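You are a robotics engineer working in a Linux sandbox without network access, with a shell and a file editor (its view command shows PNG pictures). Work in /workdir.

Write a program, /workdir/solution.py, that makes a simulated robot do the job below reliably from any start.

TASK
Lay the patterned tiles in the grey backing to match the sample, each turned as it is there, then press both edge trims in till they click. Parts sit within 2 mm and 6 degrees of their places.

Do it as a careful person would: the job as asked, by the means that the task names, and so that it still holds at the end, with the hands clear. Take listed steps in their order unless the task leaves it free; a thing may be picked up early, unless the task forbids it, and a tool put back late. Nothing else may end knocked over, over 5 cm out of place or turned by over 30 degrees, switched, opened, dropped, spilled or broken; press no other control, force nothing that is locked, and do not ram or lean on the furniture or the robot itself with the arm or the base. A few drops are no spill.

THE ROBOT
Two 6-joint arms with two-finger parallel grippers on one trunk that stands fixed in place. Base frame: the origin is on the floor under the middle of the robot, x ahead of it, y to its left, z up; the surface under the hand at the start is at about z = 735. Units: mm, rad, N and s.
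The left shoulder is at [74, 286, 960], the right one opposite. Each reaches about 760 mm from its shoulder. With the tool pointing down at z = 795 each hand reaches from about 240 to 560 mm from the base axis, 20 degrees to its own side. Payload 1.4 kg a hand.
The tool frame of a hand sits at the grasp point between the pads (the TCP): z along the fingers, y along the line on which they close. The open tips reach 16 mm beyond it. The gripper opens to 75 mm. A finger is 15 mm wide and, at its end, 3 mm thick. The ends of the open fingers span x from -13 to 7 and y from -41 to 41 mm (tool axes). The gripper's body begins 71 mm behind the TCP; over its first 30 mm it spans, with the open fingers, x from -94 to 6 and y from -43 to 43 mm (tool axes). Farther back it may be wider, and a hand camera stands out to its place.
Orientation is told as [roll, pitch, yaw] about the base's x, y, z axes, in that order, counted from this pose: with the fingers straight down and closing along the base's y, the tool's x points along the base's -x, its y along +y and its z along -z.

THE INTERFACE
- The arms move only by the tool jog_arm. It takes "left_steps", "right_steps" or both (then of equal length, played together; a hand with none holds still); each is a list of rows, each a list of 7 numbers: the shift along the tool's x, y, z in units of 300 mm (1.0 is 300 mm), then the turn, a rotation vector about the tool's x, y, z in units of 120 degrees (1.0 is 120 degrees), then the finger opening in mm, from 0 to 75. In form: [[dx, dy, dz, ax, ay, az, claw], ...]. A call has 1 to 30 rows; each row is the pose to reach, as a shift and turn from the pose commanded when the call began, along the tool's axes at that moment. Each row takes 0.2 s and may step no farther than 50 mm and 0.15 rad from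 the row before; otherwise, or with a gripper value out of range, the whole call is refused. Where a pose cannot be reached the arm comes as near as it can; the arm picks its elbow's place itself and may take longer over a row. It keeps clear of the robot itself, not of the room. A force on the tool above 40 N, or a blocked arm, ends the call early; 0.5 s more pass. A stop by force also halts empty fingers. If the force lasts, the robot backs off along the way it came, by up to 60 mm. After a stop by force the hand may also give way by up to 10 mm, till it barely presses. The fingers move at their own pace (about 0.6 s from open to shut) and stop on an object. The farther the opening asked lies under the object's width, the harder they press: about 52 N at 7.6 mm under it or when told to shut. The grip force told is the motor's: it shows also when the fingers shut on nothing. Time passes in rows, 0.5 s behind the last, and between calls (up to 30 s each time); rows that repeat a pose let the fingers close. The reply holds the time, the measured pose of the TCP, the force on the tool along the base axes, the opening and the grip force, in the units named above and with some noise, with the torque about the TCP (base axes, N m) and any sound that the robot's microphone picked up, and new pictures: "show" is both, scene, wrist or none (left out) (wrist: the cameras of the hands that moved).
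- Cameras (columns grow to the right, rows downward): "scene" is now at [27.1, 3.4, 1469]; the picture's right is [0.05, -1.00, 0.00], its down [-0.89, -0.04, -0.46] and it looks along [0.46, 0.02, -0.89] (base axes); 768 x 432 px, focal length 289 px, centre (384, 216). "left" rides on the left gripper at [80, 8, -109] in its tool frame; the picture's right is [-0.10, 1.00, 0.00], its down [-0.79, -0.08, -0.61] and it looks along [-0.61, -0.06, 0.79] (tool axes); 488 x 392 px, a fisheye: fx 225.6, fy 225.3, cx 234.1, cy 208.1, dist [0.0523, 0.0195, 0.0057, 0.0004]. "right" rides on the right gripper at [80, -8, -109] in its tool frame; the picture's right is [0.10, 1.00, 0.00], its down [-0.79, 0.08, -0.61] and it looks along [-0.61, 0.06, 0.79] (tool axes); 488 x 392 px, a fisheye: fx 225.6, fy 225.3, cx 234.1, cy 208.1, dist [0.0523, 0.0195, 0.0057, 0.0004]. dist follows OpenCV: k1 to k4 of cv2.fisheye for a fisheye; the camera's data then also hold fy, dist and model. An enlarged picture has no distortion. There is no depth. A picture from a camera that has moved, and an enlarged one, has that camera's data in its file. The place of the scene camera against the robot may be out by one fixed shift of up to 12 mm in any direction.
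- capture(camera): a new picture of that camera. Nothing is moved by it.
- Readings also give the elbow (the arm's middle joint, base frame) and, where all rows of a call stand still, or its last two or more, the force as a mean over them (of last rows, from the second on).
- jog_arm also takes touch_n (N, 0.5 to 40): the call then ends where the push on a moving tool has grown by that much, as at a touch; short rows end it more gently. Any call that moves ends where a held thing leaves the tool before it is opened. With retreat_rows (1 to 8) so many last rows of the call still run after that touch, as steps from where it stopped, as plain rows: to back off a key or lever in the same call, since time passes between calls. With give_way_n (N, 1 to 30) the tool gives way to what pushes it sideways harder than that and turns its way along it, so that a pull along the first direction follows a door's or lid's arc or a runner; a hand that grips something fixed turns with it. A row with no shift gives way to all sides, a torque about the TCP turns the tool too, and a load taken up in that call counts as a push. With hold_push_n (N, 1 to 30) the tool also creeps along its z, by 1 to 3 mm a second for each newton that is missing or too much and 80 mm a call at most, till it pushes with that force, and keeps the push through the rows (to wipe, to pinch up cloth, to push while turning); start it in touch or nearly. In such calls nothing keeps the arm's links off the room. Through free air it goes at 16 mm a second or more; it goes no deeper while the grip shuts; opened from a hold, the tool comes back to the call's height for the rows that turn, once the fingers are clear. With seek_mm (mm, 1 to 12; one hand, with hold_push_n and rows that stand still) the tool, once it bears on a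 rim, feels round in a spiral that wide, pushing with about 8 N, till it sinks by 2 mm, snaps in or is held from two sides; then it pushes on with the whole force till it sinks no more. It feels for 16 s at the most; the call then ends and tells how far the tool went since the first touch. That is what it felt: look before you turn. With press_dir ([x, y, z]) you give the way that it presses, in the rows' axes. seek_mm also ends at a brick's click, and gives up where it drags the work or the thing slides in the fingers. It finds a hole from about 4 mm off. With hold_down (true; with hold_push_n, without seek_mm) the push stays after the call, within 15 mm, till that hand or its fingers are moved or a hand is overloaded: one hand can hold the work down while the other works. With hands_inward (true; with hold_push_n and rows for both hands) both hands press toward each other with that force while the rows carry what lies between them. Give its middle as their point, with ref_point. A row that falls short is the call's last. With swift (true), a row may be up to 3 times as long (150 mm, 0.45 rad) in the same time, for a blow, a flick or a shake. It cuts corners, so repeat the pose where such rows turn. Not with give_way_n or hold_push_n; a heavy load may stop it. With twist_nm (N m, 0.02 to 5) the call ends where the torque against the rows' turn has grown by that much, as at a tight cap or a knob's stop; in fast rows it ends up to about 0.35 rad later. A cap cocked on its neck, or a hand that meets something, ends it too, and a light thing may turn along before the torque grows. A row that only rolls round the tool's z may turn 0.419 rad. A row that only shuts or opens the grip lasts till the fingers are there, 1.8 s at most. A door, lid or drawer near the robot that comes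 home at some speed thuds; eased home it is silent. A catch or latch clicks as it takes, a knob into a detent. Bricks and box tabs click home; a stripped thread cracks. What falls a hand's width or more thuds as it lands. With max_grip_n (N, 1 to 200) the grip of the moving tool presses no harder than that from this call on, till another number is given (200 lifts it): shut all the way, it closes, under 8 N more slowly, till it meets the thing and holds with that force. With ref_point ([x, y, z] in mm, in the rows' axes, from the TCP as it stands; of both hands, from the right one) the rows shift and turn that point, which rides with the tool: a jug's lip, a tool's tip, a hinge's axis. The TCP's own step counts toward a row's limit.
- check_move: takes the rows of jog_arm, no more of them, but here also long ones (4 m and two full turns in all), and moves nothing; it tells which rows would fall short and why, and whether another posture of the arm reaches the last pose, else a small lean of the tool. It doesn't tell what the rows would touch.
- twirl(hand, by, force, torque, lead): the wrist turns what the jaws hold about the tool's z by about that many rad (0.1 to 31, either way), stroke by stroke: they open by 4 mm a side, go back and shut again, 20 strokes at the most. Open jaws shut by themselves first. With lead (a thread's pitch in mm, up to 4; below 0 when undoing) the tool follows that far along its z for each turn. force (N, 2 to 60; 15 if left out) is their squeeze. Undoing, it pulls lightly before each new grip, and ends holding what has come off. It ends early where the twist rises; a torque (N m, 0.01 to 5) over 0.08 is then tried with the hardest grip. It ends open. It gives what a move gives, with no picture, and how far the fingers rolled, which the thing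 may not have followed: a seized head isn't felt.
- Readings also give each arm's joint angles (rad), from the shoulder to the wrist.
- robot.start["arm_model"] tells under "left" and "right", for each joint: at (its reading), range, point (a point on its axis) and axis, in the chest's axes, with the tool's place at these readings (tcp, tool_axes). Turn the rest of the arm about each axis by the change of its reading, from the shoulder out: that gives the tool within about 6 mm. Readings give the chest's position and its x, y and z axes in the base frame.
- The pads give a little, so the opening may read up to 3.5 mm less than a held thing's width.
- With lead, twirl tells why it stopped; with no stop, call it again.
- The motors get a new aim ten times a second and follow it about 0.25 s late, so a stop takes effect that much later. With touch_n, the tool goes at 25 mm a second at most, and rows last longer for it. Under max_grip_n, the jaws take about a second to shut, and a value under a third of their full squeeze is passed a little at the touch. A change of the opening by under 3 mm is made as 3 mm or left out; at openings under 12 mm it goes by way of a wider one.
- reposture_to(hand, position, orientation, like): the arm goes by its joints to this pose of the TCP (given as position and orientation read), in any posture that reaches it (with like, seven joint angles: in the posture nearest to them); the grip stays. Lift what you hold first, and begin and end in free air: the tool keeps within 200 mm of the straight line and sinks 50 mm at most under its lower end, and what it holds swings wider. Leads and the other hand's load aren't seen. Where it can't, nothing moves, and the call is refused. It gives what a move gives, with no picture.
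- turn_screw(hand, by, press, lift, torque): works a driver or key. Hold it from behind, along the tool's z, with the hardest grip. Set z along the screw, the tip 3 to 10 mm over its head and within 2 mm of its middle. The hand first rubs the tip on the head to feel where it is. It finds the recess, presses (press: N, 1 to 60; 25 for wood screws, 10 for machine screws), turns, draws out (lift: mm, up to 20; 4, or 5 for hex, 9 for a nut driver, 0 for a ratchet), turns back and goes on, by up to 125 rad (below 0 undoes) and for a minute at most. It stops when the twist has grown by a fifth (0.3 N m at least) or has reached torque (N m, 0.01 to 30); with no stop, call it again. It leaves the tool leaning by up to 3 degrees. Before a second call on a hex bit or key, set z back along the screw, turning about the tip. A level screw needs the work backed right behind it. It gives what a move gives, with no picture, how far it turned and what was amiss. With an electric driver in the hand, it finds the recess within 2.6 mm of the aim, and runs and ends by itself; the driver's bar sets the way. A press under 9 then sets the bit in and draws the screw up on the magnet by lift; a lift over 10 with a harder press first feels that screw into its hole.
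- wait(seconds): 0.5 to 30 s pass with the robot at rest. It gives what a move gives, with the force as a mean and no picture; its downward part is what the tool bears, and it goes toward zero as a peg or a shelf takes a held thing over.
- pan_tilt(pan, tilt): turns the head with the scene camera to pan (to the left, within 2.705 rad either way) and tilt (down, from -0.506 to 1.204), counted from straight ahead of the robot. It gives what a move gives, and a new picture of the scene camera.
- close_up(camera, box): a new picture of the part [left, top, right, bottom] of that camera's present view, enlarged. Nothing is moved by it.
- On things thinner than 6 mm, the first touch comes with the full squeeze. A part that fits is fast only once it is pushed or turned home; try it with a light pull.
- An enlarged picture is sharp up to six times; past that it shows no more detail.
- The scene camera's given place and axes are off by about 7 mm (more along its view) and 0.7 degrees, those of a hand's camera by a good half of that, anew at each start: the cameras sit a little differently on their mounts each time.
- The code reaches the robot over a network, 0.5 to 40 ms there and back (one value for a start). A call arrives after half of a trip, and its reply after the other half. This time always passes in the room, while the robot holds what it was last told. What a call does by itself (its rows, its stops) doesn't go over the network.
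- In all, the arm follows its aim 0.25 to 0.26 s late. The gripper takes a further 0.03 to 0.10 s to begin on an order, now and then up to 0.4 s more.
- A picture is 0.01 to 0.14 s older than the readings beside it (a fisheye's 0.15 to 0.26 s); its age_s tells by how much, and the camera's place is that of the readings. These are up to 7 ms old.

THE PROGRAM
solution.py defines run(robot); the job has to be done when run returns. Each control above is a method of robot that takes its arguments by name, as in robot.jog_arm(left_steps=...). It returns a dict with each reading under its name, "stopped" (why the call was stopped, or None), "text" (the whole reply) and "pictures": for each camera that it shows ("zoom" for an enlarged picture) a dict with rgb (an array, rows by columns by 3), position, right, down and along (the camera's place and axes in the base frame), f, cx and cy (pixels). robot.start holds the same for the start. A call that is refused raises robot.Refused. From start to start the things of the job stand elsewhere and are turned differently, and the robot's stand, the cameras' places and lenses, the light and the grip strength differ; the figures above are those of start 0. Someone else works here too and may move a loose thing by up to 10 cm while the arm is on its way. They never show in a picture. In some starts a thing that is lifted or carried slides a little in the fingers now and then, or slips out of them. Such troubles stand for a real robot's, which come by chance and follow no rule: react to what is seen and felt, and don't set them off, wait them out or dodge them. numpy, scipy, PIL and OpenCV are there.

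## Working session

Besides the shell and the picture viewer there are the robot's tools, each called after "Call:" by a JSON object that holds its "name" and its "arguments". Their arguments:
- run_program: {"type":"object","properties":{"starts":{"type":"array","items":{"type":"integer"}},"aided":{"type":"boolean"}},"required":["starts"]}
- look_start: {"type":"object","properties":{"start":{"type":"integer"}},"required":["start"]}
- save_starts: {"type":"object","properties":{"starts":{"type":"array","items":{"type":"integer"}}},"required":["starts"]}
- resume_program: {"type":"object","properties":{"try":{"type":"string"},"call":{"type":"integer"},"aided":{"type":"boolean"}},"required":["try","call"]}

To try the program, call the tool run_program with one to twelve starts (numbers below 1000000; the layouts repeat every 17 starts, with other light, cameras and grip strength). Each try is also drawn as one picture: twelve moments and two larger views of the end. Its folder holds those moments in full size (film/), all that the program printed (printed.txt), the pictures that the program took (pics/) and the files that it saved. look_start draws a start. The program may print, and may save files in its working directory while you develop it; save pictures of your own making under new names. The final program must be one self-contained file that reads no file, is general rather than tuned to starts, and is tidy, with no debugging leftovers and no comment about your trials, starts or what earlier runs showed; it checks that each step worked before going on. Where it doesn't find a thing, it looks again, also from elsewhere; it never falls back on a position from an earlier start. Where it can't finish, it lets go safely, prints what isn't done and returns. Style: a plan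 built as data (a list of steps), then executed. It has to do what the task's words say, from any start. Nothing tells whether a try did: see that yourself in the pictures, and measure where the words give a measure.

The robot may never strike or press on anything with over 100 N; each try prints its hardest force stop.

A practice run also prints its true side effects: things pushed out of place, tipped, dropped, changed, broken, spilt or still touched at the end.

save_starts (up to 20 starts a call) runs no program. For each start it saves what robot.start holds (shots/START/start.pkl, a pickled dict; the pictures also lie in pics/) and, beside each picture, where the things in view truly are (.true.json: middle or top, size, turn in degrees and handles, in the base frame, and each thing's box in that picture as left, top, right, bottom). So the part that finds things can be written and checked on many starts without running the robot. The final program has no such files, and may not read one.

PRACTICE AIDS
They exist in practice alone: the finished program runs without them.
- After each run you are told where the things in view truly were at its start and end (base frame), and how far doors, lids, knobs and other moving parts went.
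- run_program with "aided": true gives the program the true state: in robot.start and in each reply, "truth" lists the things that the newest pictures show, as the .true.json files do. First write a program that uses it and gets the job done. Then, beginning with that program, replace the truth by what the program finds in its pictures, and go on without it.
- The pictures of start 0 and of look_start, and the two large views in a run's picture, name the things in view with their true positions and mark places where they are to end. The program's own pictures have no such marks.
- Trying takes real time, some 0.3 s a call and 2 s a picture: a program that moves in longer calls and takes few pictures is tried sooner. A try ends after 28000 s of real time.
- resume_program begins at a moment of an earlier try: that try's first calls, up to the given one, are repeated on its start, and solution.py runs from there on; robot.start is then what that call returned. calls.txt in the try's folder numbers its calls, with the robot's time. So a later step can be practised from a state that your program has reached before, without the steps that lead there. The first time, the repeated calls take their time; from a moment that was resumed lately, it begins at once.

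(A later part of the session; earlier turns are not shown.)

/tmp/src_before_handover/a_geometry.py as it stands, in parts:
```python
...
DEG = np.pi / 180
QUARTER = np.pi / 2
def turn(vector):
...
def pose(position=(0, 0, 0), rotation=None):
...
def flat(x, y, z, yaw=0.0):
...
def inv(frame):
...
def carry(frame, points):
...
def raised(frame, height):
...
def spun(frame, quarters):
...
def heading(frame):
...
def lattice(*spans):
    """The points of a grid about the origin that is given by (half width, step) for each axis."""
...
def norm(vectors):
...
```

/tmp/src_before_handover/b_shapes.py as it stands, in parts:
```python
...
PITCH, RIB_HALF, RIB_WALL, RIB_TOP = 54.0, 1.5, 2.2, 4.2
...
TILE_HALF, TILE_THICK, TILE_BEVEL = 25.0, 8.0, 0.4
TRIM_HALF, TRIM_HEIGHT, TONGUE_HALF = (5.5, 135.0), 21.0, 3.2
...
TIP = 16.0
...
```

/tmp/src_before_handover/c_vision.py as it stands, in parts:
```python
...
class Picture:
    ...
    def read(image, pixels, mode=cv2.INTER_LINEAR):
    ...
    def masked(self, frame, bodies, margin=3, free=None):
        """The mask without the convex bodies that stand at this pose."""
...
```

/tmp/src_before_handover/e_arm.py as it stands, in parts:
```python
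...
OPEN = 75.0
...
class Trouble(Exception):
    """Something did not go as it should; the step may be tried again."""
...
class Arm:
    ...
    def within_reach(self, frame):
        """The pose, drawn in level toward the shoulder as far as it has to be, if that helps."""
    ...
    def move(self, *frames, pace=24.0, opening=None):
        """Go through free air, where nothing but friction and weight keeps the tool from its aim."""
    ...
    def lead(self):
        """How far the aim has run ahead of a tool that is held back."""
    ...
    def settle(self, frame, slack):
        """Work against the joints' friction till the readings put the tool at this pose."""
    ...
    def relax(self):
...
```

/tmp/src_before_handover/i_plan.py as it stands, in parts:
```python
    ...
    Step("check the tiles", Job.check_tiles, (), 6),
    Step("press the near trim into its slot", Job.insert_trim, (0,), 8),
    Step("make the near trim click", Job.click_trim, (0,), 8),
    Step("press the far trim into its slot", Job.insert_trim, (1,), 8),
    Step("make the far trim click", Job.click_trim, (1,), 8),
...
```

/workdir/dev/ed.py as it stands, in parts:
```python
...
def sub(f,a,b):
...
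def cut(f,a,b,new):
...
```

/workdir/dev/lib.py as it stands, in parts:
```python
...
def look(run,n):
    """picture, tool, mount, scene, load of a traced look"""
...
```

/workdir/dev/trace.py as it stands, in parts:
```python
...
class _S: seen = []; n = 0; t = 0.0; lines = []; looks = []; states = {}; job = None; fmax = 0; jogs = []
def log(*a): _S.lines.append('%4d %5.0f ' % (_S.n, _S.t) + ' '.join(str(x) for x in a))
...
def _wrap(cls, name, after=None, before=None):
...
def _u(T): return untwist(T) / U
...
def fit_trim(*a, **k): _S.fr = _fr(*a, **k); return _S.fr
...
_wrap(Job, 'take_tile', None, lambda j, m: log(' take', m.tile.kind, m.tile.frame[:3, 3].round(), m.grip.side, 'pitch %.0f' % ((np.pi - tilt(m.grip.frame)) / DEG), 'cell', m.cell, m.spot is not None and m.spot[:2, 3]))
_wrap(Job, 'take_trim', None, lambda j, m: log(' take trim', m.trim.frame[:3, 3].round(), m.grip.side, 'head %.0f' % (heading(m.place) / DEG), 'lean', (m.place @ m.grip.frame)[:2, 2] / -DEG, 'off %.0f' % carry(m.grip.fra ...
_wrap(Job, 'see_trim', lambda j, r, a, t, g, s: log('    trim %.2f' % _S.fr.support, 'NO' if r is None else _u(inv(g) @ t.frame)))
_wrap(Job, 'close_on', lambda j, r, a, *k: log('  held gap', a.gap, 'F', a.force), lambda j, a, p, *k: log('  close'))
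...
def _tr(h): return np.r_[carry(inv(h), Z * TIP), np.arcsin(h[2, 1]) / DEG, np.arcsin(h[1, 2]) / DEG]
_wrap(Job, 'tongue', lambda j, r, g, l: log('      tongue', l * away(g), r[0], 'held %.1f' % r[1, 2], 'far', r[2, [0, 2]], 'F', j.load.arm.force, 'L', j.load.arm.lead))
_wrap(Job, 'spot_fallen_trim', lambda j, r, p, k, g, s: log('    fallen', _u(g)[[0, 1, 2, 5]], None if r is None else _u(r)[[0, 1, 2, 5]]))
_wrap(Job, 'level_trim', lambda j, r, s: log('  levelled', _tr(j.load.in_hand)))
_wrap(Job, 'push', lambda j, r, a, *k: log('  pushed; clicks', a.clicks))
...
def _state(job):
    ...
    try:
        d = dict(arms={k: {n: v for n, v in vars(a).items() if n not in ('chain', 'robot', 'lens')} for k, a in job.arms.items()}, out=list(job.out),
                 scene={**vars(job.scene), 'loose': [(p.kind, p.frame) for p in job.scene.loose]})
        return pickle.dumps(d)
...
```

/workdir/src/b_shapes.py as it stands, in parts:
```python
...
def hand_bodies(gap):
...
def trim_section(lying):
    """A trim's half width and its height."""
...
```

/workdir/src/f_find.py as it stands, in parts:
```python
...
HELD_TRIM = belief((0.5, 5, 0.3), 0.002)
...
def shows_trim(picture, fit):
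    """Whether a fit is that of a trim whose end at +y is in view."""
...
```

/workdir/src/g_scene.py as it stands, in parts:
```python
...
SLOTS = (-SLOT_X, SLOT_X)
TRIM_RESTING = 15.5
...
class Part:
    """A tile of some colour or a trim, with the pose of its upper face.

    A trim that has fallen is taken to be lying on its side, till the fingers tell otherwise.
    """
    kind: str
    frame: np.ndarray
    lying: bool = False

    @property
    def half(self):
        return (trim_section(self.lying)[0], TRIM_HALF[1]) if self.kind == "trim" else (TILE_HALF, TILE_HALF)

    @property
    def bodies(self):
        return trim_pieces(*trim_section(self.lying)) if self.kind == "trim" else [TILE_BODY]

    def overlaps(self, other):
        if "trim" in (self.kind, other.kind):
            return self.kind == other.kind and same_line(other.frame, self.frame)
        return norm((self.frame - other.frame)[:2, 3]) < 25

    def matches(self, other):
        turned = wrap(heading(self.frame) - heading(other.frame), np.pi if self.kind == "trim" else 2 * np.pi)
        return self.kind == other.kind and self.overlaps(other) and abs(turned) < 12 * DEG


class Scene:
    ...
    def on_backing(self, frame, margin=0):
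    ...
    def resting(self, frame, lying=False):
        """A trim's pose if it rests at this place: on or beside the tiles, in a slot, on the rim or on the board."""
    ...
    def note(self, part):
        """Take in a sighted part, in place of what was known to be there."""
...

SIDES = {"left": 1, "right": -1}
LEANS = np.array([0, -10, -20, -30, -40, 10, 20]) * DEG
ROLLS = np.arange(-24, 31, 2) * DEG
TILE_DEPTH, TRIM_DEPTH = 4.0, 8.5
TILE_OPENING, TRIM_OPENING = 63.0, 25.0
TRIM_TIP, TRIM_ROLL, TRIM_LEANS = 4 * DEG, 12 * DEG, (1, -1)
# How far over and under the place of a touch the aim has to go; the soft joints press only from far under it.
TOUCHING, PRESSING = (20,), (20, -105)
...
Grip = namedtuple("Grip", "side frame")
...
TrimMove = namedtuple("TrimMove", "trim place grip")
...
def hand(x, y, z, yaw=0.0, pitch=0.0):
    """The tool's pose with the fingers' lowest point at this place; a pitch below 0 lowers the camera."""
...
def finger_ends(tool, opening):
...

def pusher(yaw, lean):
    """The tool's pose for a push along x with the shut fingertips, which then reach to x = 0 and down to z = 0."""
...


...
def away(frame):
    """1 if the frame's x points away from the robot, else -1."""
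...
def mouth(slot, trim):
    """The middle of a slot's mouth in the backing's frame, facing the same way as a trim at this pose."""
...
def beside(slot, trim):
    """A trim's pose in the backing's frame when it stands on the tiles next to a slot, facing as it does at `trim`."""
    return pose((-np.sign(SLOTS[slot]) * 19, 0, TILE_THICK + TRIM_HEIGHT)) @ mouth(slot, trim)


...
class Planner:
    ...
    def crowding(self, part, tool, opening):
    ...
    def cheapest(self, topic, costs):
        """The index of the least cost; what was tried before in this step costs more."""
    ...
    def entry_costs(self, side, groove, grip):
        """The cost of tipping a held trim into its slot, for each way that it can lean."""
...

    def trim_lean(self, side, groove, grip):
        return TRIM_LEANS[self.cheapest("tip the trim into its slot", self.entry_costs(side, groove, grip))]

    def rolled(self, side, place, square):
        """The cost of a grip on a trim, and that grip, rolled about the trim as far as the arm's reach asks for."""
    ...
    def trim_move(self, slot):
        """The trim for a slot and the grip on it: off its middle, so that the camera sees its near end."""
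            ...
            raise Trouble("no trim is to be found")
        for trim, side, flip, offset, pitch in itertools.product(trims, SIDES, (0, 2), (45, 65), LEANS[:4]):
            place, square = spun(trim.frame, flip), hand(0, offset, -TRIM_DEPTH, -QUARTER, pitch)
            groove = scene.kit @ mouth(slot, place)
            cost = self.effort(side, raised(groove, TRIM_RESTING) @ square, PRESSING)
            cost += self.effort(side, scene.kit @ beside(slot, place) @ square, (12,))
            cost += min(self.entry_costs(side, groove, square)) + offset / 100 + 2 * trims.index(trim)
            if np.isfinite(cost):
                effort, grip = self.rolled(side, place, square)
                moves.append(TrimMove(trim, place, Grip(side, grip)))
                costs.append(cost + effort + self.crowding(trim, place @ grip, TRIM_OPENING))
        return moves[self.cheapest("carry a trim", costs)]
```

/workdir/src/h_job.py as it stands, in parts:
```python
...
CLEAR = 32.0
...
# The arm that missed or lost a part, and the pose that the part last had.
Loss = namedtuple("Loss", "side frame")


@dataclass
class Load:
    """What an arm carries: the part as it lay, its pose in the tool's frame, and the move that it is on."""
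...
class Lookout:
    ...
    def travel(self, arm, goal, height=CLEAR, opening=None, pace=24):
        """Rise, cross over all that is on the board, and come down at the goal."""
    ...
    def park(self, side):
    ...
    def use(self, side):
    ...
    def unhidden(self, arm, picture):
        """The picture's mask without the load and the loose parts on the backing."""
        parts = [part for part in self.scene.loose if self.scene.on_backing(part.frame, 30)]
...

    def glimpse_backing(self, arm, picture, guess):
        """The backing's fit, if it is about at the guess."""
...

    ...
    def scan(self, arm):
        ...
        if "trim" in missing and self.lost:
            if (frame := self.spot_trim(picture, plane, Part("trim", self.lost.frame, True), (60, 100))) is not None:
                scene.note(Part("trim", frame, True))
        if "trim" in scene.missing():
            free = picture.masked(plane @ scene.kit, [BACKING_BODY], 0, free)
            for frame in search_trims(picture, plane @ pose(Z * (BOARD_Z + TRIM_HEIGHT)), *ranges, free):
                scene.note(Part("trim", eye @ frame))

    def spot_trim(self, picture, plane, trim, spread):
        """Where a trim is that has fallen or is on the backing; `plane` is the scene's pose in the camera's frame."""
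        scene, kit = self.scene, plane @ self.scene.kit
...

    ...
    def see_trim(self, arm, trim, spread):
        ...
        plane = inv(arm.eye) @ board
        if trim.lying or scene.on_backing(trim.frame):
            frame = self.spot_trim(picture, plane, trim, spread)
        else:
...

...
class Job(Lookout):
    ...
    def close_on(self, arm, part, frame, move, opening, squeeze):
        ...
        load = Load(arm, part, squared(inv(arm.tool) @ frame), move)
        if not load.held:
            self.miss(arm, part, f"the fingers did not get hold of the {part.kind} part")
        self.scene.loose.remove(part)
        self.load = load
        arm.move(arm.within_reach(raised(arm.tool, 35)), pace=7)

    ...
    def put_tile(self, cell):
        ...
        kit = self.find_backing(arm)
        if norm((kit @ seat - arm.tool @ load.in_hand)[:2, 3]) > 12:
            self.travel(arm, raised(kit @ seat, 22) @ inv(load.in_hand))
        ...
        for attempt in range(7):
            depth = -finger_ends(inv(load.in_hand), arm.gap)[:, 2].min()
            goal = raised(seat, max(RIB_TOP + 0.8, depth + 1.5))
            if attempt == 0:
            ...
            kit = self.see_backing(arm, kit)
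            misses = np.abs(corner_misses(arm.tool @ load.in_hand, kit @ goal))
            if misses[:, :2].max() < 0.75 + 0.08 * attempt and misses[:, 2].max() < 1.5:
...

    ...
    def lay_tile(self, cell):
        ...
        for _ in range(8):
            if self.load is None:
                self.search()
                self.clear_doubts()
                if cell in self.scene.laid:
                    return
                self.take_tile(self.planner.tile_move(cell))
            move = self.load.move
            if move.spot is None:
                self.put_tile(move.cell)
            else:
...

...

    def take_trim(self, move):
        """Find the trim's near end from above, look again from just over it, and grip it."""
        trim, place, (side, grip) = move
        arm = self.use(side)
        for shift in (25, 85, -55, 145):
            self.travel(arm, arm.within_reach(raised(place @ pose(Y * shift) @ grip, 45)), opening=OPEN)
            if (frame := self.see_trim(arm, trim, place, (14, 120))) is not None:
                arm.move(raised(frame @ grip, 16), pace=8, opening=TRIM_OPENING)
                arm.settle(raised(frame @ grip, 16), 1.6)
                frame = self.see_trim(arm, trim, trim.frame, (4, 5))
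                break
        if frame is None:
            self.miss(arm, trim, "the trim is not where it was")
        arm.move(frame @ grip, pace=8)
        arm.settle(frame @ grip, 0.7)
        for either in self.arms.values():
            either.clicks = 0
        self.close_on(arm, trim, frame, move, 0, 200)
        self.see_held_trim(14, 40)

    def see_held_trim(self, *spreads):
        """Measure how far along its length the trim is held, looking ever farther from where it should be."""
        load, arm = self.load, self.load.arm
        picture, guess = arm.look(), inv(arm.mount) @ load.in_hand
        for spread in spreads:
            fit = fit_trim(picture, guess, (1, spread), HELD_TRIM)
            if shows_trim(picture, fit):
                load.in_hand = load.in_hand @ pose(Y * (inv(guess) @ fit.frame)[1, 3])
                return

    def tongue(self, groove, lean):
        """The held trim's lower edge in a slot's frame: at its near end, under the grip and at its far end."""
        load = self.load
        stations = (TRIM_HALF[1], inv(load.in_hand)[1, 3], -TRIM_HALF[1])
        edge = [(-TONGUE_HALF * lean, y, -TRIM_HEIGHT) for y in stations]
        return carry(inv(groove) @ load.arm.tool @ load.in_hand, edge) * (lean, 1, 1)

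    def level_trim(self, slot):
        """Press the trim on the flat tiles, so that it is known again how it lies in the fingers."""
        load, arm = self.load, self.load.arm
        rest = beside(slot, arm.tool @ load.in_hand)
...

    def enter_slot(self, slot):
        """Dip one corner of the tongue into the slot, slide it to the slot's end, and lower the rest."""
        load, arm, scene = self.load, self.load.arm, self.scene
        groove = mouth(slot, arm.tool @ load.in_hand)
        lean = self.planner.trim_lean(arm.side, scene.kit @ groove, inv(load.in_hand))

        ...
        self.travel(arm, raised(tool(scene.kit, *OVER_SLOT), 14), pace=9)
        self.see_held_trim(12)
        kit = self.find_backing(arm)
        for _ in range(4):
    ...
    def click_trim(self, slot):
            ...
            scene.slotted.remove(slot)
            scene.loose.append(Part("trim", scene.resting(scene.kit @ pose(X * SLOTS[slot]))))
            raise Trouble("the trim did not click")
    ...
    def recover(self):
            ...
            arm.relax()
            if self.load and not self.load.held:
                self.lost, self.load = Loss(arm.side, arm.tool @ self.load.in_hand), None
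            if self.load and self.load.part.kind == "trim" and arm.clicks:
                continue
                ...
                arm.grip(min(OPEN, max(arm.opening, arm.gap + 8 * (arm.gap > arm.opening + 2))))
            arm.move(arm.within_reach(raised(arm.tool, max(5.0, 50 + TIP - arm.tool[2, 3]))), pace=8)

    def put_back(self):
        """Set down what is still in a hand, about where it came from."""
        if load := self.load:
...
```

```bash
cd /workdir; cat src/c_vision.py; cat /tmp/t6.py; cat dev/lib.py dev/show.py dev/lg.sh
```

```text
# ---------------------------------------------------------------- pictures

# A fitted pose, the share of its edges in view that were found, their number, and
# the information matrix of the pose in the thing's own axes.
Fit = namedtuple("Fit", "frame support count information")


def belief(shift, spin):
    """The information matrix of a pose that is known to within so many mm and rad."""
    return np.diag(np.r_[np.broadcast_to(shift, 3), np.broadcast_to(spin, 3)] ** -2.0)


class Picture:
    """One picture with its lens, its gradients and a mask of what is not hidden."""

    def __init__(self, data):
        self.rgb = np.asarray(data["rgb"], np.float32)
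        self.focal = np.array([data["f"], data.get("fy", data["f"])], float)
        self.centre = np.array([data["cx"], data["cy"]], float)
        self.bend = data["dist"] if data.get("model") == "fisheye" else None
        axes = Rotation.from_matrix(np.array([data["right"], data["down"], data["along"]]).T)
        self.told = pose(data["position"], axes.as_matrix())
        smooth = cv2.GaussianBlur(self.rgb, (0, 0), 0.7)
        self.slopes = [cv2.Sobel(smooth, cv2.CV_32F, dx, 1 - dx) / 8 for dx in (1, 0)]
        rows, columns = np.indices(self.rgb.shape[:2])
        self.free = np.zeros(self.rgb.shape[:2], np.uint8)
        self.free[3:-3, 3:-3] = 1
        if self.bend is not None:
            self.free[np.hypot(columns - self.centre[0], rows - self.centre[1]) > 1.19 * self.focal[0]] = 0

    @cached_property
    def soft_slopes(self):
        return [cv2.GaussianBlur(image, (0, 0), 1.5) for image in self.slopes]

    def project(self, points):
        """Pixels of points that are given in the camera's frame."""
        across = points[..., :2]
        if self.bend is None:
            return np.clip(across / np.maximum(points[..., 2:], 1e-3), -9, 9) * self.focal + self.centre
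        radius = norm(across) + 1e-9
        angle = np.minimum(np.arctan2(radius, points[..., 2]), 1.7)
        spread = angle * (1 + np.polyval(np.r_[self.bend[::-1], 0], angle ** 2))
        return across * (spread / radius)[..., None] * self.focal + self.centre

    @staticmethod
    def read(image, pixels, mode=cv2.INTER_LINEAR):
        pixels = pixels.astype(np.float32).reshape(len(pixels), -1, 2)
        return cv2.remap(image, pixels[..., 0], pixels[..., 1], mode)

    def masked(self, frame, bodies, margin=3, free=None):
        """The mask without the convex bodies that stand at this pose."""
        free = (self.free if free is None else free).copy()
        for body in bodies:
            hull = cv2.convexHull(np.round(self.project(carry(frame, body))).astype(np.int32))
            cv2.fillConvexPoly(free, hull, 0)
            cv2.polylines(free, [hull], True, 0, 2 * margin + 1)
        return free

    def in_view(self, frame, points, free=None):
        pixels = self.project(carry(frame, points))
        return self.read(self.free if free is None else free, pixels, cv2.INTER_NEAREST)[:, 0] > 0

    def normals(self, frame, edges):
        """Each model point's pixel, the ways along and into the outline there, and pixels per mm."""
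        pixels = self.project(carry(frame, edges.points))
        along = self.project(carry(frame, edges.points + 0.1 * edges.along)) - pixels
        along /= norm(along)[:, None] + 1e-9
        normal = along[:, ::-1] * (-1, 1)
        scale = 10 * np.sum((self.project(carry(frame, edges.points + 0.1 * edges.inward)) - pixels) * normal, 1)
        return pixels, along, normal * np.sign(scale)[:, None], np.abs(scale)

    def best_shift(self, frame, edges, shifts, free=None):
        """The pose, among those shifted along its own axes, at which the outline agrees best."""
        normal = self.normals(frame, edges)[2]
        pixels = self.project(carry(frame, edges.points + shifts[:, None]))
        slope = [np.einsum("snc,nc->sn", self.read(image, pixels), MIX_WEIGHTS[edges.mix]) for image in self.soft_slopes]
        seen = self.read(self.free if free is None else free, pixels, cv2.INTER_NEAREST)
        agreement = seen * (slope[0] * normal[:, 0] + slope[1] * normal[:, 1]) / np.sqrt(slope[0] ** 2 + slope[1] ** 2 + 4)
        return frame @ pose(shifts[agreement.sum(axis=1).argmax()])

    def find_edges(self, frame, edges, reach):
        """The edge next to each model point: its pixel, its normal, and whether there is one."""
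        pixels, along, normal, scale = self.normals(frame, edges)
        span = np.clip(reach * scale, 2.0, 30.0)
        steps = np.linspace(-1, 1, 41 if span.max() > 10 else 21)
        track = pixels[:, None] + (span[:, None] * steps)[..., None] * normal[:, None]
        slope = sum(self.read(self.slopes[k], track + side * along[:, None], cv2.INTER_CUBIC) * normal[:, None, k:k + 1]
                    for k in (0, 1) for side in (-0.8, 0.8)) / 2
        rise = np.einsum("nsc,nc->ns", slope, MIX_WEIGHTS[edges.mix])
        rise = np.where(edges.mix[:, None] == ANY_MIX, 0.6 * norm(slope), rise)
        peaks = (rise[:, 1:-1] >= rise[:, :-2]) & (rise[:, 1:-1] > rise[:, 2:]) & (rise[:, 1:-1] > 1.5)
        best = 1 + np.argmax(peaks * np.sqrt(np.abs(rise[:, 1:-1])) * np.exp(-steps[1:-1] ** 2), axis=1)
        before, top, after = (rise[np.arange(len(best)), best + k] for k in (-1, 0, 1))
        shift = np.clip((before - after) / (2 * (before - 2 * top + after) - 1e-6), -1, 1)
        offset = span * (steps[best] + shift * (steps[1] - steps[0]))
        return pixels + offset[:, None] * normal, normal, peaks.any(axis=1), span

    def fit(self, frame, edges, reaches, prior, free=None, start=None):
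        """Refine a thing's pose in the camera's frame; `prior` is the information on that guess."""
        guess, frame = frame, frame if start is None else start
        support, count, information = 0.0, 0, np.zeros((6, 6))
        for reach in reaches:
            seen = chosen(edges, self.in_view(frame, edges.points, free))
            if len(seen.mix) < 8:
                return Fit(guess, 0.0, 0, np.zeros((6, 6)))
            target, normal, found, span = self.find_edges(frame, seen, reach)
            pixels = self.project(carry(frame, seen.points))
            push = np.stack([np.sum((self.project(carry(frame, seen.points + 0.01 * axis)) - pixels) * normal, 1)
                             for axis in (X, Y, Z)], 1) * 100
            jacobian = np.c_[push, np.cross(seen.points, push)]
            miss, step, away = np.sum((target - pixels) * normal, 1), np.zeros(6), untwist(inv(guess) @ frame)
            for share in (0.6, 0.4, 0.25, 0.2, 0.2):
                width = share * span
                weight = found / (1 + ((miss - jacobian @ step) / width) ** 2) ** 2 / (2 * width) ** 2
                information = jacobian.T @ (jacobian * weight[:, None])
                step = np.linalg.solve(information + prior, jacobian.T @ (weight * miss) - prior @ away)
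            frame = frame @ twist(step)
            good = found & (np.abs(miss - jacobian @ step) < np.maximum(0.9, 0.35 * span))
            support, count = good.mean(), int(good.sum())
        return Fit(frame, support, count, information)


class TopView:
    """A picture laid flat on the xy plane of a frame, for finding outlines anywhere in it."""

    def __init__(self, picture, frame, x_range, y_range, grain, free=None):
        self.grain, self.corner = grain, np.array([x_range[0], y_range[0]], float)
        xs, ys = np.meshgrid(np.arange(*x_range, grain), np.arange(*y_range, grain), indexing="ij")
        pixels = picture.project(carry(frame, np.stack([xs, ys, 0 * xs], -1)))
        self.free = picture.read(picture.free if free is None else free, pixels, cv2.INTER_NEAREST).astype(np.float32)
        self.rgb = picture.read(cv2.GaussianBlur(picture.rgb, (0, 0), 0.6), pixels)
        self.fields = {}

    def field(self, mix):
        """The direction of the mix's slope, of length near one on any clear edge."""
        if mix not in self.fields:
            level = cv2.GaussianBlur(self.rgb @ MIX_WEIGHTS[mix], (0, 0), 0.7)
            slope = np.stack([cv2.Sobel(level, cv2.CV_32F, 1 - k, k) / 8 for k in (1, 0)])
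            self.fields[mix] = slope * self.free / np.sqrt(np.sum(slope ** 2, 0) + 4.0 ** 2)
        return self.fields[mix]

    def score(self, edges, least_seen):
        """For each place, how well the outline agrees with the picture if it stands there."""
        total, seen = np.zeros_like(self.free), np.zeros_like(self.free)
        rows, columns = total.shape
        cells = np.round(edges.points[:, :2] / self.grain).astype(int).tolist()
        for (i, j), (nx, ny, _), mix in zip(cells, edges.inward.tolist(), edges.mix.tolist()):
            if abs(i) < rows and abs(j) < columns:
                here = np.s_[max(0, -i):rows - max(0, i), max(0, -j):columns - max(0, j)]
                there = np.s_[max(0, i):rows - max(0, -i), max(0, j):columns - max(0, -j)]
                slope_x, slope_y = self.field(mix)
                total[here] += nx * slope_x[there] + ny * slope_y[there]
                seen[here] += self.free[there]
        return total / np.maximum(seen, least_seen * len(cells))

    def search(self, edges, yaws, threshold, spacing, least_seen=0.7, most=12):
        """The best places of an outline, as (score, pose in this view's frame)."""
        best, best_yaw = np.full_like(self.free, -1), np.zeros_like(self.free)
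        for yaw in yaws:
            score = self.score(placed(flat(0, 0, 0, yaw), edges), least_seen)
            best_yaw[score > best] = yaw
            best = np.maximum(best, score)
        found = []
        while len(found) < most and best.max() > threshold:
            i, j = np.unravel_index(best.argmax(), best.shape)
            found.append((float(best[i, j]), flat(*(self.corner + self.grain * np.array([i, j])), 0, best_yaw[i, j])))
            cv2.circle(best, (int(j), int(i)), round(spacing / self.grain), -1, -1)
        return found

exec(open('dev/lib.py').read())
import re
B={'018_start33':(315,125),'018_start34':(415,25),'018_start39':(465,25),'018_start41':(415,-25),'018_start42':(365,25),'018_start43':(365,125),'018_start52':(365,75),'018_start53':(415,125),'020_start67':(315,125),'020_start68':(415,25),'020_start69':(365,75),'020_start73':(465,25),'020_start75':(415,-25),'020_start66':(315,125)}
ims=[]
for run,b in B.items():
    L=open(f'runs/{run}/log.txt').read().split('\n')
    try: look(run,-1)
    except KeyError: pass
    for i,l in enumerate(L):
        if 'FAULT trim' not in l: continue
        n=int(l.split()[0]); v=np.array(re.findall(r'-?\d+\.\d*',l.split('FAULT')[1]),float); lost=twist(v*U)
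        tr=[x for x in L[i:i+14] if 'TRUTH alu' in x][:1]; t=np.array(re.findall(r'-?\d+\.?\d*',tr[0].split('trim')[1]),float) if tr else None
        out=[]
        for k in [k for k in _LK[run] if n<k<n+16][:3]:
            p,tool,mount,sc,ld=look(run,k); eye=tool@mount
            if eye[2,3]<200: continue
            sc.loose=[x for x in sc.loose if not same_line(x.frame,levelled(lost))] 
            fit=fit_backing(p,inv(eye)@sc.kit,sc.fitted()); plane=fit.frame@inv(sc.kit)
            j=Lookout.__new__(Lookout); j.scene=sc; t0=time.time()
            f=j.spot_trim(p,plane,Part('trim',lost,True),(60,100))
            out.append('%d e%.0f '%(k,eye[0,3]-lost[0,3])+('None' if f is None else '%.0f,%.0f,h%.0f'%(f[0,3],f[1,3],wrap(heading(f),np.pi)/DEG)))
        print(run[:3],run[-2:],None if t is None else (t[:2]-b).astype(int).tolist()+[int(t[3]+90),int(t[4])],' | '.join(out))
print(time.time()-t0)
import glob as _g, pickle, json, time, sys
from PIL import Image
for _f in sorted(_g.glob('/workdir/src/*.py')): exec(compile(open(_f).read(),_f,'exec'))
np.set_printoptions(precision=2,suppress=True,linewidth=200)
def load(path):
    d=json.load(open(path+'.json')); d['rgb']=np.array(Image.open(path+'.png').convert('RGB')); return d
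def truth(s):
    T={}
    for c in ['scene','left','right']:
        for t in json.load(open(f'/workdir/shots/{s}/pics/000_{c}.true.json'))['things']: T[(t['name'],tuple(t['centre']))]=t
    return list(T.values())
def draw(pic,items,scale=2,mask=None):
    im=np.clip(pic.rgb,0,255).astype(np.uint8).copy()
    if mask is not None: im[mask==0]=im[mask==0]//2+np.array([0,0,90],np.uint8)
    im=cv2.resize(im,None,fx=scale,fy=scale,interpolation=cv2.INTER_CUBIC)
    for T,P,c in items:
        for u in pic.project(carry(T,P)): cv2.circle(im,tuple(np.round(((u+.5)*scale-.5)*8).astype(int).tolist()),8,c,-1,cv2.LINE_AA,3)
    return im
def grid(ims,cols,out='/tmp/m.png'):
    h=max(i.shape[0] for i in ims); w=max(i.shape[1] for i in ims); W=np.zeros((h*((len(ims)+cols-1)//cols),w*cols,3),np.uint8)
    for k,i in enumerate(ims): W[k//cols*h:k//cols*h+i.shape[0],k%cols*w:k%cols*w+i.shape[1]]=i
    Image.fromarray(W).save(out)
def plot(series,w=300,h=240,title=''):
    im=np.full((h,w,3),255,np.uint8); xs=np.concatenate([np.array(x,float) for x,y in series]); ys=np.concatenate([np.array(y,float) for x,y in series])
    fx=lambda x:10+(w-20)*(np.array(x)-xs.min())/(np.ptp(xs)+1e-9); fy=lambda y:h-10-(h-30)*(np.array(y)-ys.min())/(np.ptp(ys)+1e-9)
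    for k,(x,y) in enumerate(series):
        c=[(200,0,0),(0,0,200),(0,150,0),(150,100,0)][k%4]; P=np.c_[fx(x),fy(y)].astype(np.int32); cv2.polylines(im,[P],False,c,1,cv2.LINE_AA)
        for p in P: cv2.circle(im,tuple(p.tolist()),2,c,-1)
    cv2.putText(im,'%s x%.0f..%.0f y%.1f..%.1f'%(title,xs.min(),xs.max(),ys.min(),ys.max()),(4,14),0,.42,(0,0,0),1,cv2.LINE_AA); return im
_LK={}
def look(run,n):
    """picture, tool, mount, scene, load of a traced look"""
    if run not in _LK: _LK[run]={l[0]:(*l,f) for l,f in zip(pickle.load(open(f'/workdir/runs/{run}/trace.pkl','rb'))[0],sorted((f for f in _g.glob(f'/workdir/runs/{run}/pics/*.png') if '/000_' not in f),key=lambda f:int(f.split('/')[-1].split('_')[0])))}
    _,side,tool,mount,gap,sd,ld=_LK[run][n][:7]
    p=Picture(load(_LK[run][n][-1][:-4])); p.whole=p.free; p.free=p.masked(inv(mount),hand_bodies(gap))
    sc=Scene(); vars(sc).update(sd); sc.loose=[Part(*x) for x in sd['loose']]
    return p,tool,mount,sc,ld
U=np.repeat([1,DEG],3)
exec(open('dev/lib.py').read())
run=sys.argv[1]; ims=[]
for n in sys.argv[3:]:
    p,tool,mount,sc,ld=look(run,int(n)); im=np.clip(p.rgb,0,255).astype(np.uint8); s=520/im.shape[1]; im=cv2.resize(im,None,fx=s,fy=s,interpolation=cv2.INTER_AREA if s<1 else cv2.INTER_CUBIC); cv2.putText(im,n,(5,20),0,.7,(255,0,0),2); ims.append(im)
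grid(ims,int(sys.argv[2]))
#!/bin/bash
# lg.sh run from to
grep -v 'jog.*\[".* joints allow[^"]*"\]$' /workdir/runs/$1/log.txt | awk -v a=${2:-0} -v b=${3:-99999} '$1>=a && $1<=b' | sed -e 's/  */ /g' -e 's/\[ /[/g' -e 's/ \]/]/g' | cut -c1-${4:-170}
```

```bash
cd /workdir; cat /tmp/t5.py; dev/lg.sh 018_start41 360 380 150; python3 dev/show.py 018_start41 3 370 372 374
```

```text
exec(open('dev/p2.py').read().split("if __name__")[0])
for s in (10,8,9,7,2,5,6):
    j,b=mk(s); P=j.planner; out=[]
    for giver,gp in (('left',0),('left',-20),('right',-10)):
      taker='left' if giver=='right' else 'right'
      for side in (1,-1):
        best=[]
        for (x,y,yaw),roll,tp in itertools.product(lattice((150,25),(150,50),(30,30)),(35,45,55),(0,-20,20)):
            if x>50: continue
            M=spun(flat(x,y,65,yaw*DEG),0 if giver=='left' else 2)@pose(rotation=turn(-Y*side*roll*DEG))
            G=M@hand(0,68,-7,-QUARTER,gp*DEG)
            c=P.effort(giver,G,(20,))
            if not np.isfinite(c): continue
            T=spun(M@pose((side*10.5,0,-5.5),turn(Y*side*QUARTER)),2)@hand(0,70,-5,-QUARTER,tp*DEG)
            c+=P.effort(taker,T,(20,))+P.effort(taker,T@pose(-Z*45),(30,))/10
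            if np.isfinite(c): best.append((c+np.hypot(x,y/2)/200,x,y,yaw,roll,tp))
        best.sort(); out.append('%s%d%+d n%d %s'%(giver[0],gp,side,len(best),np.round(best[0][1:]).astype(int).tolist() if best else None))
    print(s,b[:2],' | '.join(out).replace(', ',','))
 360 518 held trim 0.73 [-0. 37.9 -6.5 -19.9 -0.]
 363 526 FAULT trim [-78.1 -0.3 42.8 -0.4 0.1 179.9]
 364 528 !! press the near trim into its slot: forced drop
 364 528 recover
 370 535 kit 0.91 n610 [-0.5 1. 0.7 0.4 0.3 0.1] 
 370 535 fallen [-77.8 -0.6 43. 179.9] None
 370 535 scan right [-79. -0. 137.] missing {'trim': 1} loose 1
 372 540 kit 0.78 n487 [-0.2 0.1 1. 0.2 0.2 -0.2] 
 372 540 scan right [-74. 0. 137.] missing {'trim': 1} loose 1
 374 543 kit 0.79 n524 [-0.1 0.6 1.3 0.1 0.4 -0.3] 
 374 543 scan right [-77. -2. 136.] missing {'trim': 1} loose 1
 377 555 kit 0.81 n480 [-0.5 -0.1 1. 0.2 0.3 -0.] 
 377 555 scan left [-131. 60. 150.] missing {'trim': 1} loose 1
 379 559 kit 0.84 n276 [1.2 3.6 -1.7 0.1 0.1 0.1] 
 379 559 scan left [-127. 287. 152.] missing {'trim': 1} loose 1
```

View /tmp/m.png

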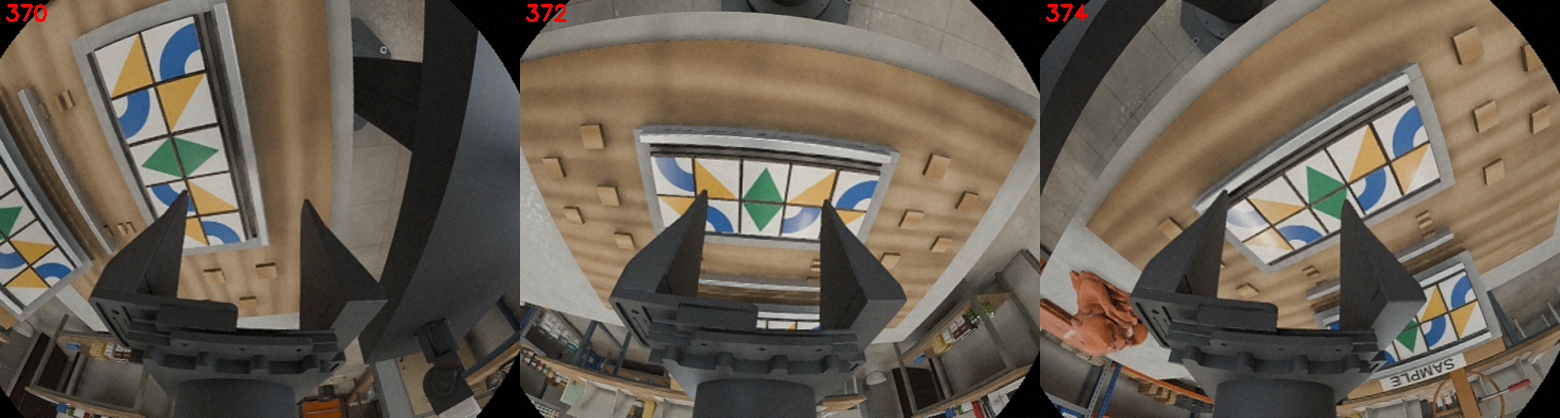

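```bash
cd /workdir; cat > /tmp/e8.py <<'EOF'
exec(open('dev/ed.py').read())
g='g_scene.py'; h='h_job.py'
sub(g,'''    A trim that has fallen is taken to be lying on its side, till the fingers tell otherwise.
    """
    kind: str
    frame: np.ndarray
    lying: bool = False
''','''    A stray trim has left its first place and may be any way up; the fingers tell whether it is lying on its side.
    """
    kind: str
    frame: np.ndarray
    stray: bool = False
    lying: bool = False
''')
sub(g,'''SIDES = {"left": 1, "right": -1}
''','''SIDES, OTHER = {"left": 1, "right": -1}, {"left": "right", "right": "left"}
''')
sub(g,'''TILE_DEPTH, TRIM_DEPTH = 4.0, 8.5
TILE_OPENING, TRIM_OPENING = 63.0, 25.0
''','''TILE_DEPTH, TILE_OPENING = 4.0, 63.0
MEETINGS, HANDS_APART = lattice((50, 50), (75, 50), (30, 30)) - (50, 25, 0), 137.0
''')
sub(g,'''def pusher(yaw, lean):''','''def trim_grip(trim, offset, pitch):
    """The tool's pose on a trim.  A stray one is taken so shallowly that its tongue can be told from its head."""
    return hand(0, offset, -7.0 if trim.lying else -5.5 if trim.stray else -8.5, -QUARTER, pitch)


def trim_opening(trim):
    return 31.0 if trim.lying else 25.0


def turned_over(trim, face):
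    """The pose of the trim's face at +x or -x in its own frame, with y running toward its other end."""
    half_width, height = trim_section(trim.lying)
    return spun(pose((face * half_width, 0, -height / 2), turn(Y * face * QUARTER)), 2)


def pusher(yaw, lean):''')
sub(g,'''pose((-np.sign(SLOTS[slot]) * 19, 0, TILE_THICK + TRIM_HEIGHT))''','''pose((-np.sign(SLOTS[slot]) * 30, 0, TILE_THICK + TRIM_HEIGHT))''')
cut(g,'''        for trim, side, flip, offset, pitch in itertools.product(trims''',None,'''        for trim, side, flip, offset, pitch in itertools.product(trims, SIDES, (0, 2), (45, 65), LEANS[:4]):
            place, square = spun(trim.frame, flip), trim_grip(trim, offset, pitch)
            if trim.lying:
                cost = 3 * (away(place) != SIDES[side]) - offset / 100
            else:
                cost = self.insertion_cost(side, slot, place, square) + offset / 100
            if np.isfinite(cost):
                effort, grip = self.rolled(side, place, square)
                moves.append(TrimMove(trim, place, Grip(side, grip)))
                costs.append(cost + effort + self.crowding(trim, place @ grip, trim_opening(trim)) + 2 * trims.index(trim))
        return moves[self.cheapest("carry a trim", costs)]

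    def meeting(self, side, in_hand, trim, face):
        """Where a held trim is rolled to offer a face to the other hand, the trim with that face up, and the grip on it."""
        turned, options, costs = turned_over(trim, face), [], []
        for (x, y, yaw), roll, pitch in itertools.product(MEETINGS, (35, 45, 55), (0, -20)):
            place = spun(flat(x, y, 65, yaw * DEG), 1 - SIDES[side]) @ pose(rotation=turn(-Y * face * roll * DEG))
            place = self.scene.kit @ place
            taken = Part("trim", self.scene.resting(place @ turned, not trim.lying), True, not trim.lying)
            grip = trim_grip(taken, HANDS_APART - inv(in_hand)[1, 3], pitch * DEG)
            tool = place @ turned @ grip
            options.append((place, taken, grip))
            costs.append(self.effort(side, place @ inv(in_hand), TOUCHING) + self.effort(OTHER[side], tool, TOUCHING)
                         + self.effort(OTHER[side], tool @ pose(-Z * 45)) / 10 + np.hypot(x, y / 2) / 200)
        return options[self.cheapest("hand over the trim", costs)]
''')
sub(g,'''    def trim_lean(self''','''    def insertion_cost(self, side, slot, place, grip):
        """The cost of levelling, tipping in and pressing a trim that is taken at this pose."""
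        groove = self.scene.kit @ mouth(slot, place)
        return (self.effort(side, self.scene.kit @ beside(slot, place) @ grip, (12,)) + min(self.entry_costs(side, groove, grip))
                + self.effort(side, raised(groove, TRIM_RESTING) @ grip, PRESSING))

    def trim_lean(self''')

sub(h,'''    @property
    def held(self):
        return -3.5 < self.arm.gap - 2 * self.part.half[0] < 3
''','''    @property
    def frame(self):
        return self.arm.tool @ self.in_hand

    @property
    def depth(self):
        """How far the fingertips reach below the part's upper face."""
        return -finger_ends(inv(self.in_hand), self.arm.gap)[:, 2].min()

    @property
    def hold(self):
        """What of the part is between the fingers, going by their gap; None if they are empty."""
        holds = TRIM_HOLDS if self.part.kind == "trim" else TILE_HOLDS
        return next((name for name, (least, most) in holds.items() if least <= self.arm.gap < most), None)
''')
sub(h,'''Loss = namedtuple("Loss", "side frame")
''','''Loss = namedtuple("Loss", "side frame")
TILE_HOLDS, TRIM_HOLDS = {"edges": (46.5, 53)}, {"tongue": (3, 8), "head": (8, 15), "flanks": (15, 24)}
''')
cut(h,'''        """The picture's mask without the load and the loose''','''    def glimpse_backing''','''        """The picture's mask without the loose parts on the backing, the load and the other hand."""
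        things = [(part.frame, part.bodies) for part in self.scene.loose if self.scene.on_backing(part.frame, 30)]
        things += [(self.load.frame, self.load.part.bodies)] if self.load else []
        things += [(self.arms[side].tool, hand_bodies(self.arms[side].gap)) for side in self.out if side != arm.side]
        free = picture.free
        for frame, bodies in things:
            free = picture.masked(inv(arm.eye) @ frame, bodies, 3, free)
        return free

''')
sub(h,'''            if (frame := self.spot_trim(picture, plane, Part("trim", self.lost.frame, True), (60, 100))) is not None:
                scene.note(Part("trim", frame, True))
''','''            if (frame := self.spot_trim(picture, plane, Part("trim", self.lost.frame), (60, 100))) is not None:
                scene.note(Part("trim", frame, stray=True))
''')
sub(h,'''                scene.note(Part("trim", eye @ frame))''','''                scene.note(Part("trim", eye @ frame, stray=self.lost is not None))''')
sub(h,'''"""Where a trim is that has fallen or is on the backing; `plane`''','''"""Where a stray trim is; `plane`''')
sub(h,'''        if trim.lying or scene.on_backing(trim.frame):
''','''        if trim.stray:
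''')
sub(h,'''        if not load.held:
            self.miss(arm, part, f"the fingers did not get hold of the {part.kind} part")
''','''        if load.hold is None and part.kind == "trim" and not part.lying:
            part.frame, part.stray, part.lying = self.scene.resting(part.frame, True), True, True
            raise Trouble("the trim is not standing")
        if load.hold is None:
            self.miss(arm, part, f"the fingers did not get hold of the {part.kind} part")
''')
sub(h,'''        if norm((kit @ seat - arm.tool @ load.in_hand)[:2, 3]) > 12:''','''        if norm((kit @ seat - load.frame)[:2, 3]) > 12:''')
sub(h,'''            depth = -finger_ends(inv(load.in_hand), arm.gap)[:, 2].min()
            goal = raised(seat, max(RIB_TOP + 0.8, depth + 1.5))''','''            goal = raised(seat, max(RIB_TOP + 0.8, load.depth + 1.5))''')
sub(h,'''corner_misses(arm.tool @ load.in_hand, kit @ goal)''','''corner_misses(load.frame, kit @ goal)''')
cut(h,'''    def take_trim(self, move):''','''    def enter_slot''','''    def take_trim(self, move):
        """Find the trim's near end from above, look again from just over it, and grip it."""
        trim, place, (side, grip) = move
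        arm, trim.frame = self.use(side), place
        for shift in (25, 85, -55, 145):
            self.travel(arm, arm.within_reach(raised(place @ pose(Y * shift) @ grip, 45)), opening=OPEN)
            if (frame := self.see_trim(arm, trim, (14, 120))) is not None:
                arm.move(raised(frame @ grip, 16), pace=8, opening=trim_opening(trim))
                arm.settle(raised(frame @ grip, 16), 1.6)
                frame = self.see_trim(arm, trim, (4, 5))
                break
        if frame is None:
            self.miss(arm, trim, "the trim is not where it was")
        arm.move(frame @ grip, pace=8)
        arm.settle(frame @ grip, 0.7)
        for either in self.arms.values():
            either.clicks = 0
        self.close_on(arm, trim, frame, None if trim.lying else move, 0, 200)

    def hand_over(self, face):
        """Turn the held trim by a quarter: the other hand takes it by one of its sides, unless that is the tongue."""
        load, giver, taker = self.load, self.load.arm, self.arms[OTHER[self.load.arm.side]]
        place, trim, grip = self.planner.meeting(giver.side, load.in_hand, load.part, face)
        self.travel(giver, place @ inv(load.in_hand), 55, pace=9)
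        goal = inv(self.find_backing(giver)) @ load.frame @ turned_over(load.part, face) @ grip
        self.out.append(taker.side)
        try:
            self.travel(taker, self.scene.kit @ goal @ pose(-Z * 45), 60, 45)
            for short in (18, 0):
                tool = self.find_backing(taker) @ goal @ pose(-Z * short)
                taker.move(tool, pace=6)
                taker.settle(tool, 0.7 + short / 10)
            taker.grip(0)
            if (taken := Load(taker, trim, inv(grip), None)).hold in ("head", "flanks"):
                self.load = taken
        finally:
            free = taker if self.load is load else giver
            free.grip(45)
            free.move(free.within_reach(free.tool @ pose(-Z * 45)), pace=8)
            self.park(free.side)

    def level_trim(self, slot):
        """Press the trim on the flat tiles, so that it is known again how it lies in the fingers."""
        load, arm = self.load, self.load.arm
        rest = beside(slot, load.frame)

        def tool(kit, height):
            return raised(kit @ rest, height) @ inv(load.in_hand)

        self.travel(arm, tool(self.scene.kit, 12), CLEAR + 3, pace=9)
        kit = self.find_backing(arm)
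        arm.move(tool(kit, 9), pace=6)
        arm.settle(tool(kit, 9), 1.0)
        for _ in range(9):
            if arm.lead[2] > -9:
                arm.edge(tool(kit, (inv(kit @ rest) @ load.frame)[2, 3] - 4))
        kit = self.see_backing(arm, kit)
        seen = inv(kit) @ load.frame
        load.in_hand = inv(arm.tool) @ kit @ flat(*seen[:2, 3], rest[2, 3], heading(seen))
        arm.relax()

    def fetch_trim(self, slot):
        """Get a trim by its head, level in the fingers.  One that is not held so is stood on the tiles and taken anew."""
        for _ in range(4):
            if self.load is None:
                self.search()
                self.take_trim(self.planner.trim_move(slot))
            for face in (1, -1, 1):
                if self.load.hold in ("tongue", "flanks"):
                    self.hand_over(face)
            load = self.load
            if load.hold != "head":
                break
            self.level_trim(slot if load.move else 0)
            if load.move and 3.5 < load.depth < 11.5:
                return
            self.let_go(25)
            self.scene.loose.append(Part("trim", self.scene.resting(load.frame), stray=True))
            load.arm.move(raised(load.arm.tool, 25), pace=8)
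        raise Trouble("the trim cannot be got by its head")

    def see_held_trim(self):
        """Hold the trim's near end over the board, and measure how far along its length it is held."""
        load, arm = self.load, self.load.arm
        self.travel(arm, arm.within_reach(raised(load.frame @ pose(Y * 60), 14) @ inv(load.in_hand)), pace=9)
        picture, guess = arm.look(), inv(arm.mount) @ load.in_hand
        for spread in (14, 40):
            fit = fit_trim(picture, guess, (1, spread), HELD_TRIM)
            if shows_trim(picture, fit):
                load.in_hand = load.in_hand @ pose(Y * (inv(guess) @ fit.frame)[1, 3])
                return

    def tongue(self, groove, lean):
        """The held trim's lower edge in a slot's frame: at its near end, under the grip and at its far end."""
        stations = (TRIM_HALF[1], inv(self.load.in_hand)[1, 3], -TRIM_HALF[1])
        edge = [(-TONGUE_HALF * lean, y, -TRIM_HEIGHT) for y in stations]
        return carry(inv(groove) @ self.load.frame, edge) * (lean, 1, 1)

''')
sub(h,'''mouth(slot, arm.tool @ load.in_hand)''','''mouth(slot, load.frame)''')
sub(h,'''        self.see_held_trim(12)
''','')
sub(h,'''        if self.load is None:
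            self.search()
            self.take_trim(self.planner.trim_move(slot))
        arm = self.load.arm
        if not arm.clicks:
            self.level_trim(slot)
            self.enter_slot(slot)
        self.let_go(15)
''','''        if not (self.load and self.clicked):
            self.fetch_trim(slot)
            self.see_held_trim()
            self.enter_slot(slot)
        arm = self.load.arm
        self.let_go(15)
''')
sub(h,'''Part("trim", scene.resting(scene.kit @ pose(X * SLOTS[slot]))))''','''Part("trim", scene.resting(scene.kit @ pose(X * SLOTS[slot])), stray=True))''')
sub(h,'''            if self.load and not self.load.held:
                self.lost, self.load = Loss(arm.side, arm.tool @ self.load.in_hand), None
''','''            if self.load and self.load.hold is None:
                self.lost, self.load = Loss(self.load.arm.side, self.load.frame), None
''')
sub(h,'''max(5.0, 50 + TIP - arm.tool[2, 3]))), pace=8)
''','''max(5.0, 50 + TIP - arm.tool[2, 3]))), pace=8)
        if self.load:
            self.use(self.load.arm.side)
''')
sub(h,'''        self.scene.loose.remove(part)
        self.load = load
''','''        if part.kind == "trim":
            assumed, part.lying = trim_section(part.lying)[1], load.hold == "flanks"
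            load.in_hand = load.in_hand @ pose(Z * (trim_section(part.lying)[1] - assumed))
        self.scene.loose.remove(part)
        self.load = load
''')
i='i_plan.py'
sub(i,'Job.insert_trim, (0,), 8)','Job.insert_trim, (0,), 12)'); sub(i,'Job.insert_trim, (1,), 8)','Job.insert_trim, (1,), 12)')
t='dev/trace.py'
sub(t,'''_wrap(Job, 'see_trim', lambda j, r, a, t, g, s: log('    trim %.2f' % _S.fr.support, 'NO' if r is None else _u(inv(g) @ t.frame)))''',
'''_wrap(Job, 'see_trim', lambda j, r, a, t, s: log('    trim %.2f' % _S.fr.support, 'NO' if r is None else _u(inv(_S.tg) @ t.frame)), lambda j, a, t, s: setattr(_S, 'tg', t.frame))''')
sub(t,'''_wrap(Job, 'spot_fallen_trim', lambda j, r, p, k, g, s: log('    fallen', _u(g)[[0, 1, 2, 5]], None if r is None else _u(r)[[0, 1, 2, 5]]))''',
'''_wrap(Job, 'spot_trim', lambda j, r, p, k, t, s: log('    spot', _u(t.frame)[[0, 1, 2, 5]], None if r is None else _u(r)[[0, 1, 2, 5]]))
_wrap(Job, 'hand_over', lambda j, r, f: log('  handed', j.load.arm.side, j.load.hold, j.load.arm.gap), lambda j, f: log('  hand over', f, j.load.hold))
_wrap(Planner, 'meeting', lambda p, r, *a: log('  meeting', _u(r[0]), _tr(inv(r[2]))))
_wrap(Arm, 'grip', lambda a, r, o, *k: len(_S.job.out) > 1 and log('    grip', a.side, o, a.gap, 'F', a.force))''')
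sub(t,'''log(' take trim', m.trim.frame[:3, 3].round(),''','''log(' take trim', 'stray' * m.trim.stray, 'lying' * m.trim.lying, m.trim.frame[:3, 3].round(),''')
sub(t,'''log('  levelled', _tr(j.load.in_hand))''','''log('  levelled', _tr(j.load.in_hand), 'depth %.1f' % j.load.depth)''')
s=open(t).read().replace("(p.kind, p.frame) for p in","(p.kind, p.frame, p.stray, p.lying) for p in"); open(t,'w').write(s)
EOF
python3 /tmp/e8.py && grep -n "\.held\|TRIM_OPENING\|TRIM_DEPTH" src/*.py dev/trace.py dev/fault*.py; dev/build.sh dev/trace.py; sed -n 40,60p dev/p2.py; timeout 500 python3 dev/p2.py | grep -o "^[0-9]* \[[^]]*\]\|| .*press [lr][0-9]*" | paste - - | cut -c1-200
```

```text
2101 solution.py
            T=view(side,*v); T=a.base@T if base else T; T2=a.within_reach(T)
            q.append('X' if a.room(T2)<0 else 'S' if sc.near_sample(carry(T2,HAND_POINTS)) else '%.0f'%norm((T2-T)[:3,3]))
        o.append(name+side[0]+':'+','.join(q))
    print('     ',' '.join(o))
0 [415.  25.]	| [0.13 0.13] x-145 l h16 lean[-0. -0.] off44 press l0 | [ inf 0.13] x176 r h178 lean[-10. -19.] off59 press r20
1 [365.  75.]	| [0.13 0.13] x-142 l h-4 lean[10. -1.] off44 press l0 | [ inf 0.13] x189 r h169 lean[ -2. -10.] off38 press l0
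2 [415. 125.]	| [0.13 0.13] x-163 l h-1 lean[-0. -0.] off44 press l0 | [0.13 0.13] x133 l h-4 lean[-3. 10.] off38 press l0
3 [465. 125.]	| [0.13 0.13] x130 l h0 lean[-10.  10.] off38 press l0 | [0.13  inf] x194 l h1 lean[-23.  10.] off58 press l0
4 [415.  25.]	| [0.13 0.13] x130 l h0 lean[-2. 20.] off39 press l0 | [ inf 0.13] x193 r h178 lean[-10. -10.] off58 press r20
5 [465.  25.]	| [0.13 0.13] x130 l h0 lean[-16.  10.] off58 press l0 | [0.13  inf] x175 l h0 lean[-20.  20.] off59 press l10
6 [465. 125.]	| [0.13 0.13] x130 l h0 lean[-10.  10.] off38 press l0 | [0.13  inf] x175 l h0 lean[-19.  10.] off38 press l0
7 [415. -25.]	| [0.13 0.13] x130 r h180 lean[ -2. -20.] off39 press r0 | [ inf 0.13] x175 r h180 lean[-14. -10.] off58 press r20
8 [365.  25.]	| [0.13 0.13] x130 l h0 lean[-0. 10.] off38 press l0 | [0.13 0.13] x175 l h0 lean[-4. 10.] off58 press l0
9 [365. 125.]	| [0.13 0.13] x130 l h0 lean[-0. -0.] off44 press l0 | [0.13 0.13] x175 l h0 lean[-0. -0.] off44 press l0
10 [315. 125.]	| [0.79 0.13] x130 l h0 lean[-0. -0.] off44 press l0 | [0.13 0.13] x175 l h0 lean[-0. -0.] off44 press l0
```

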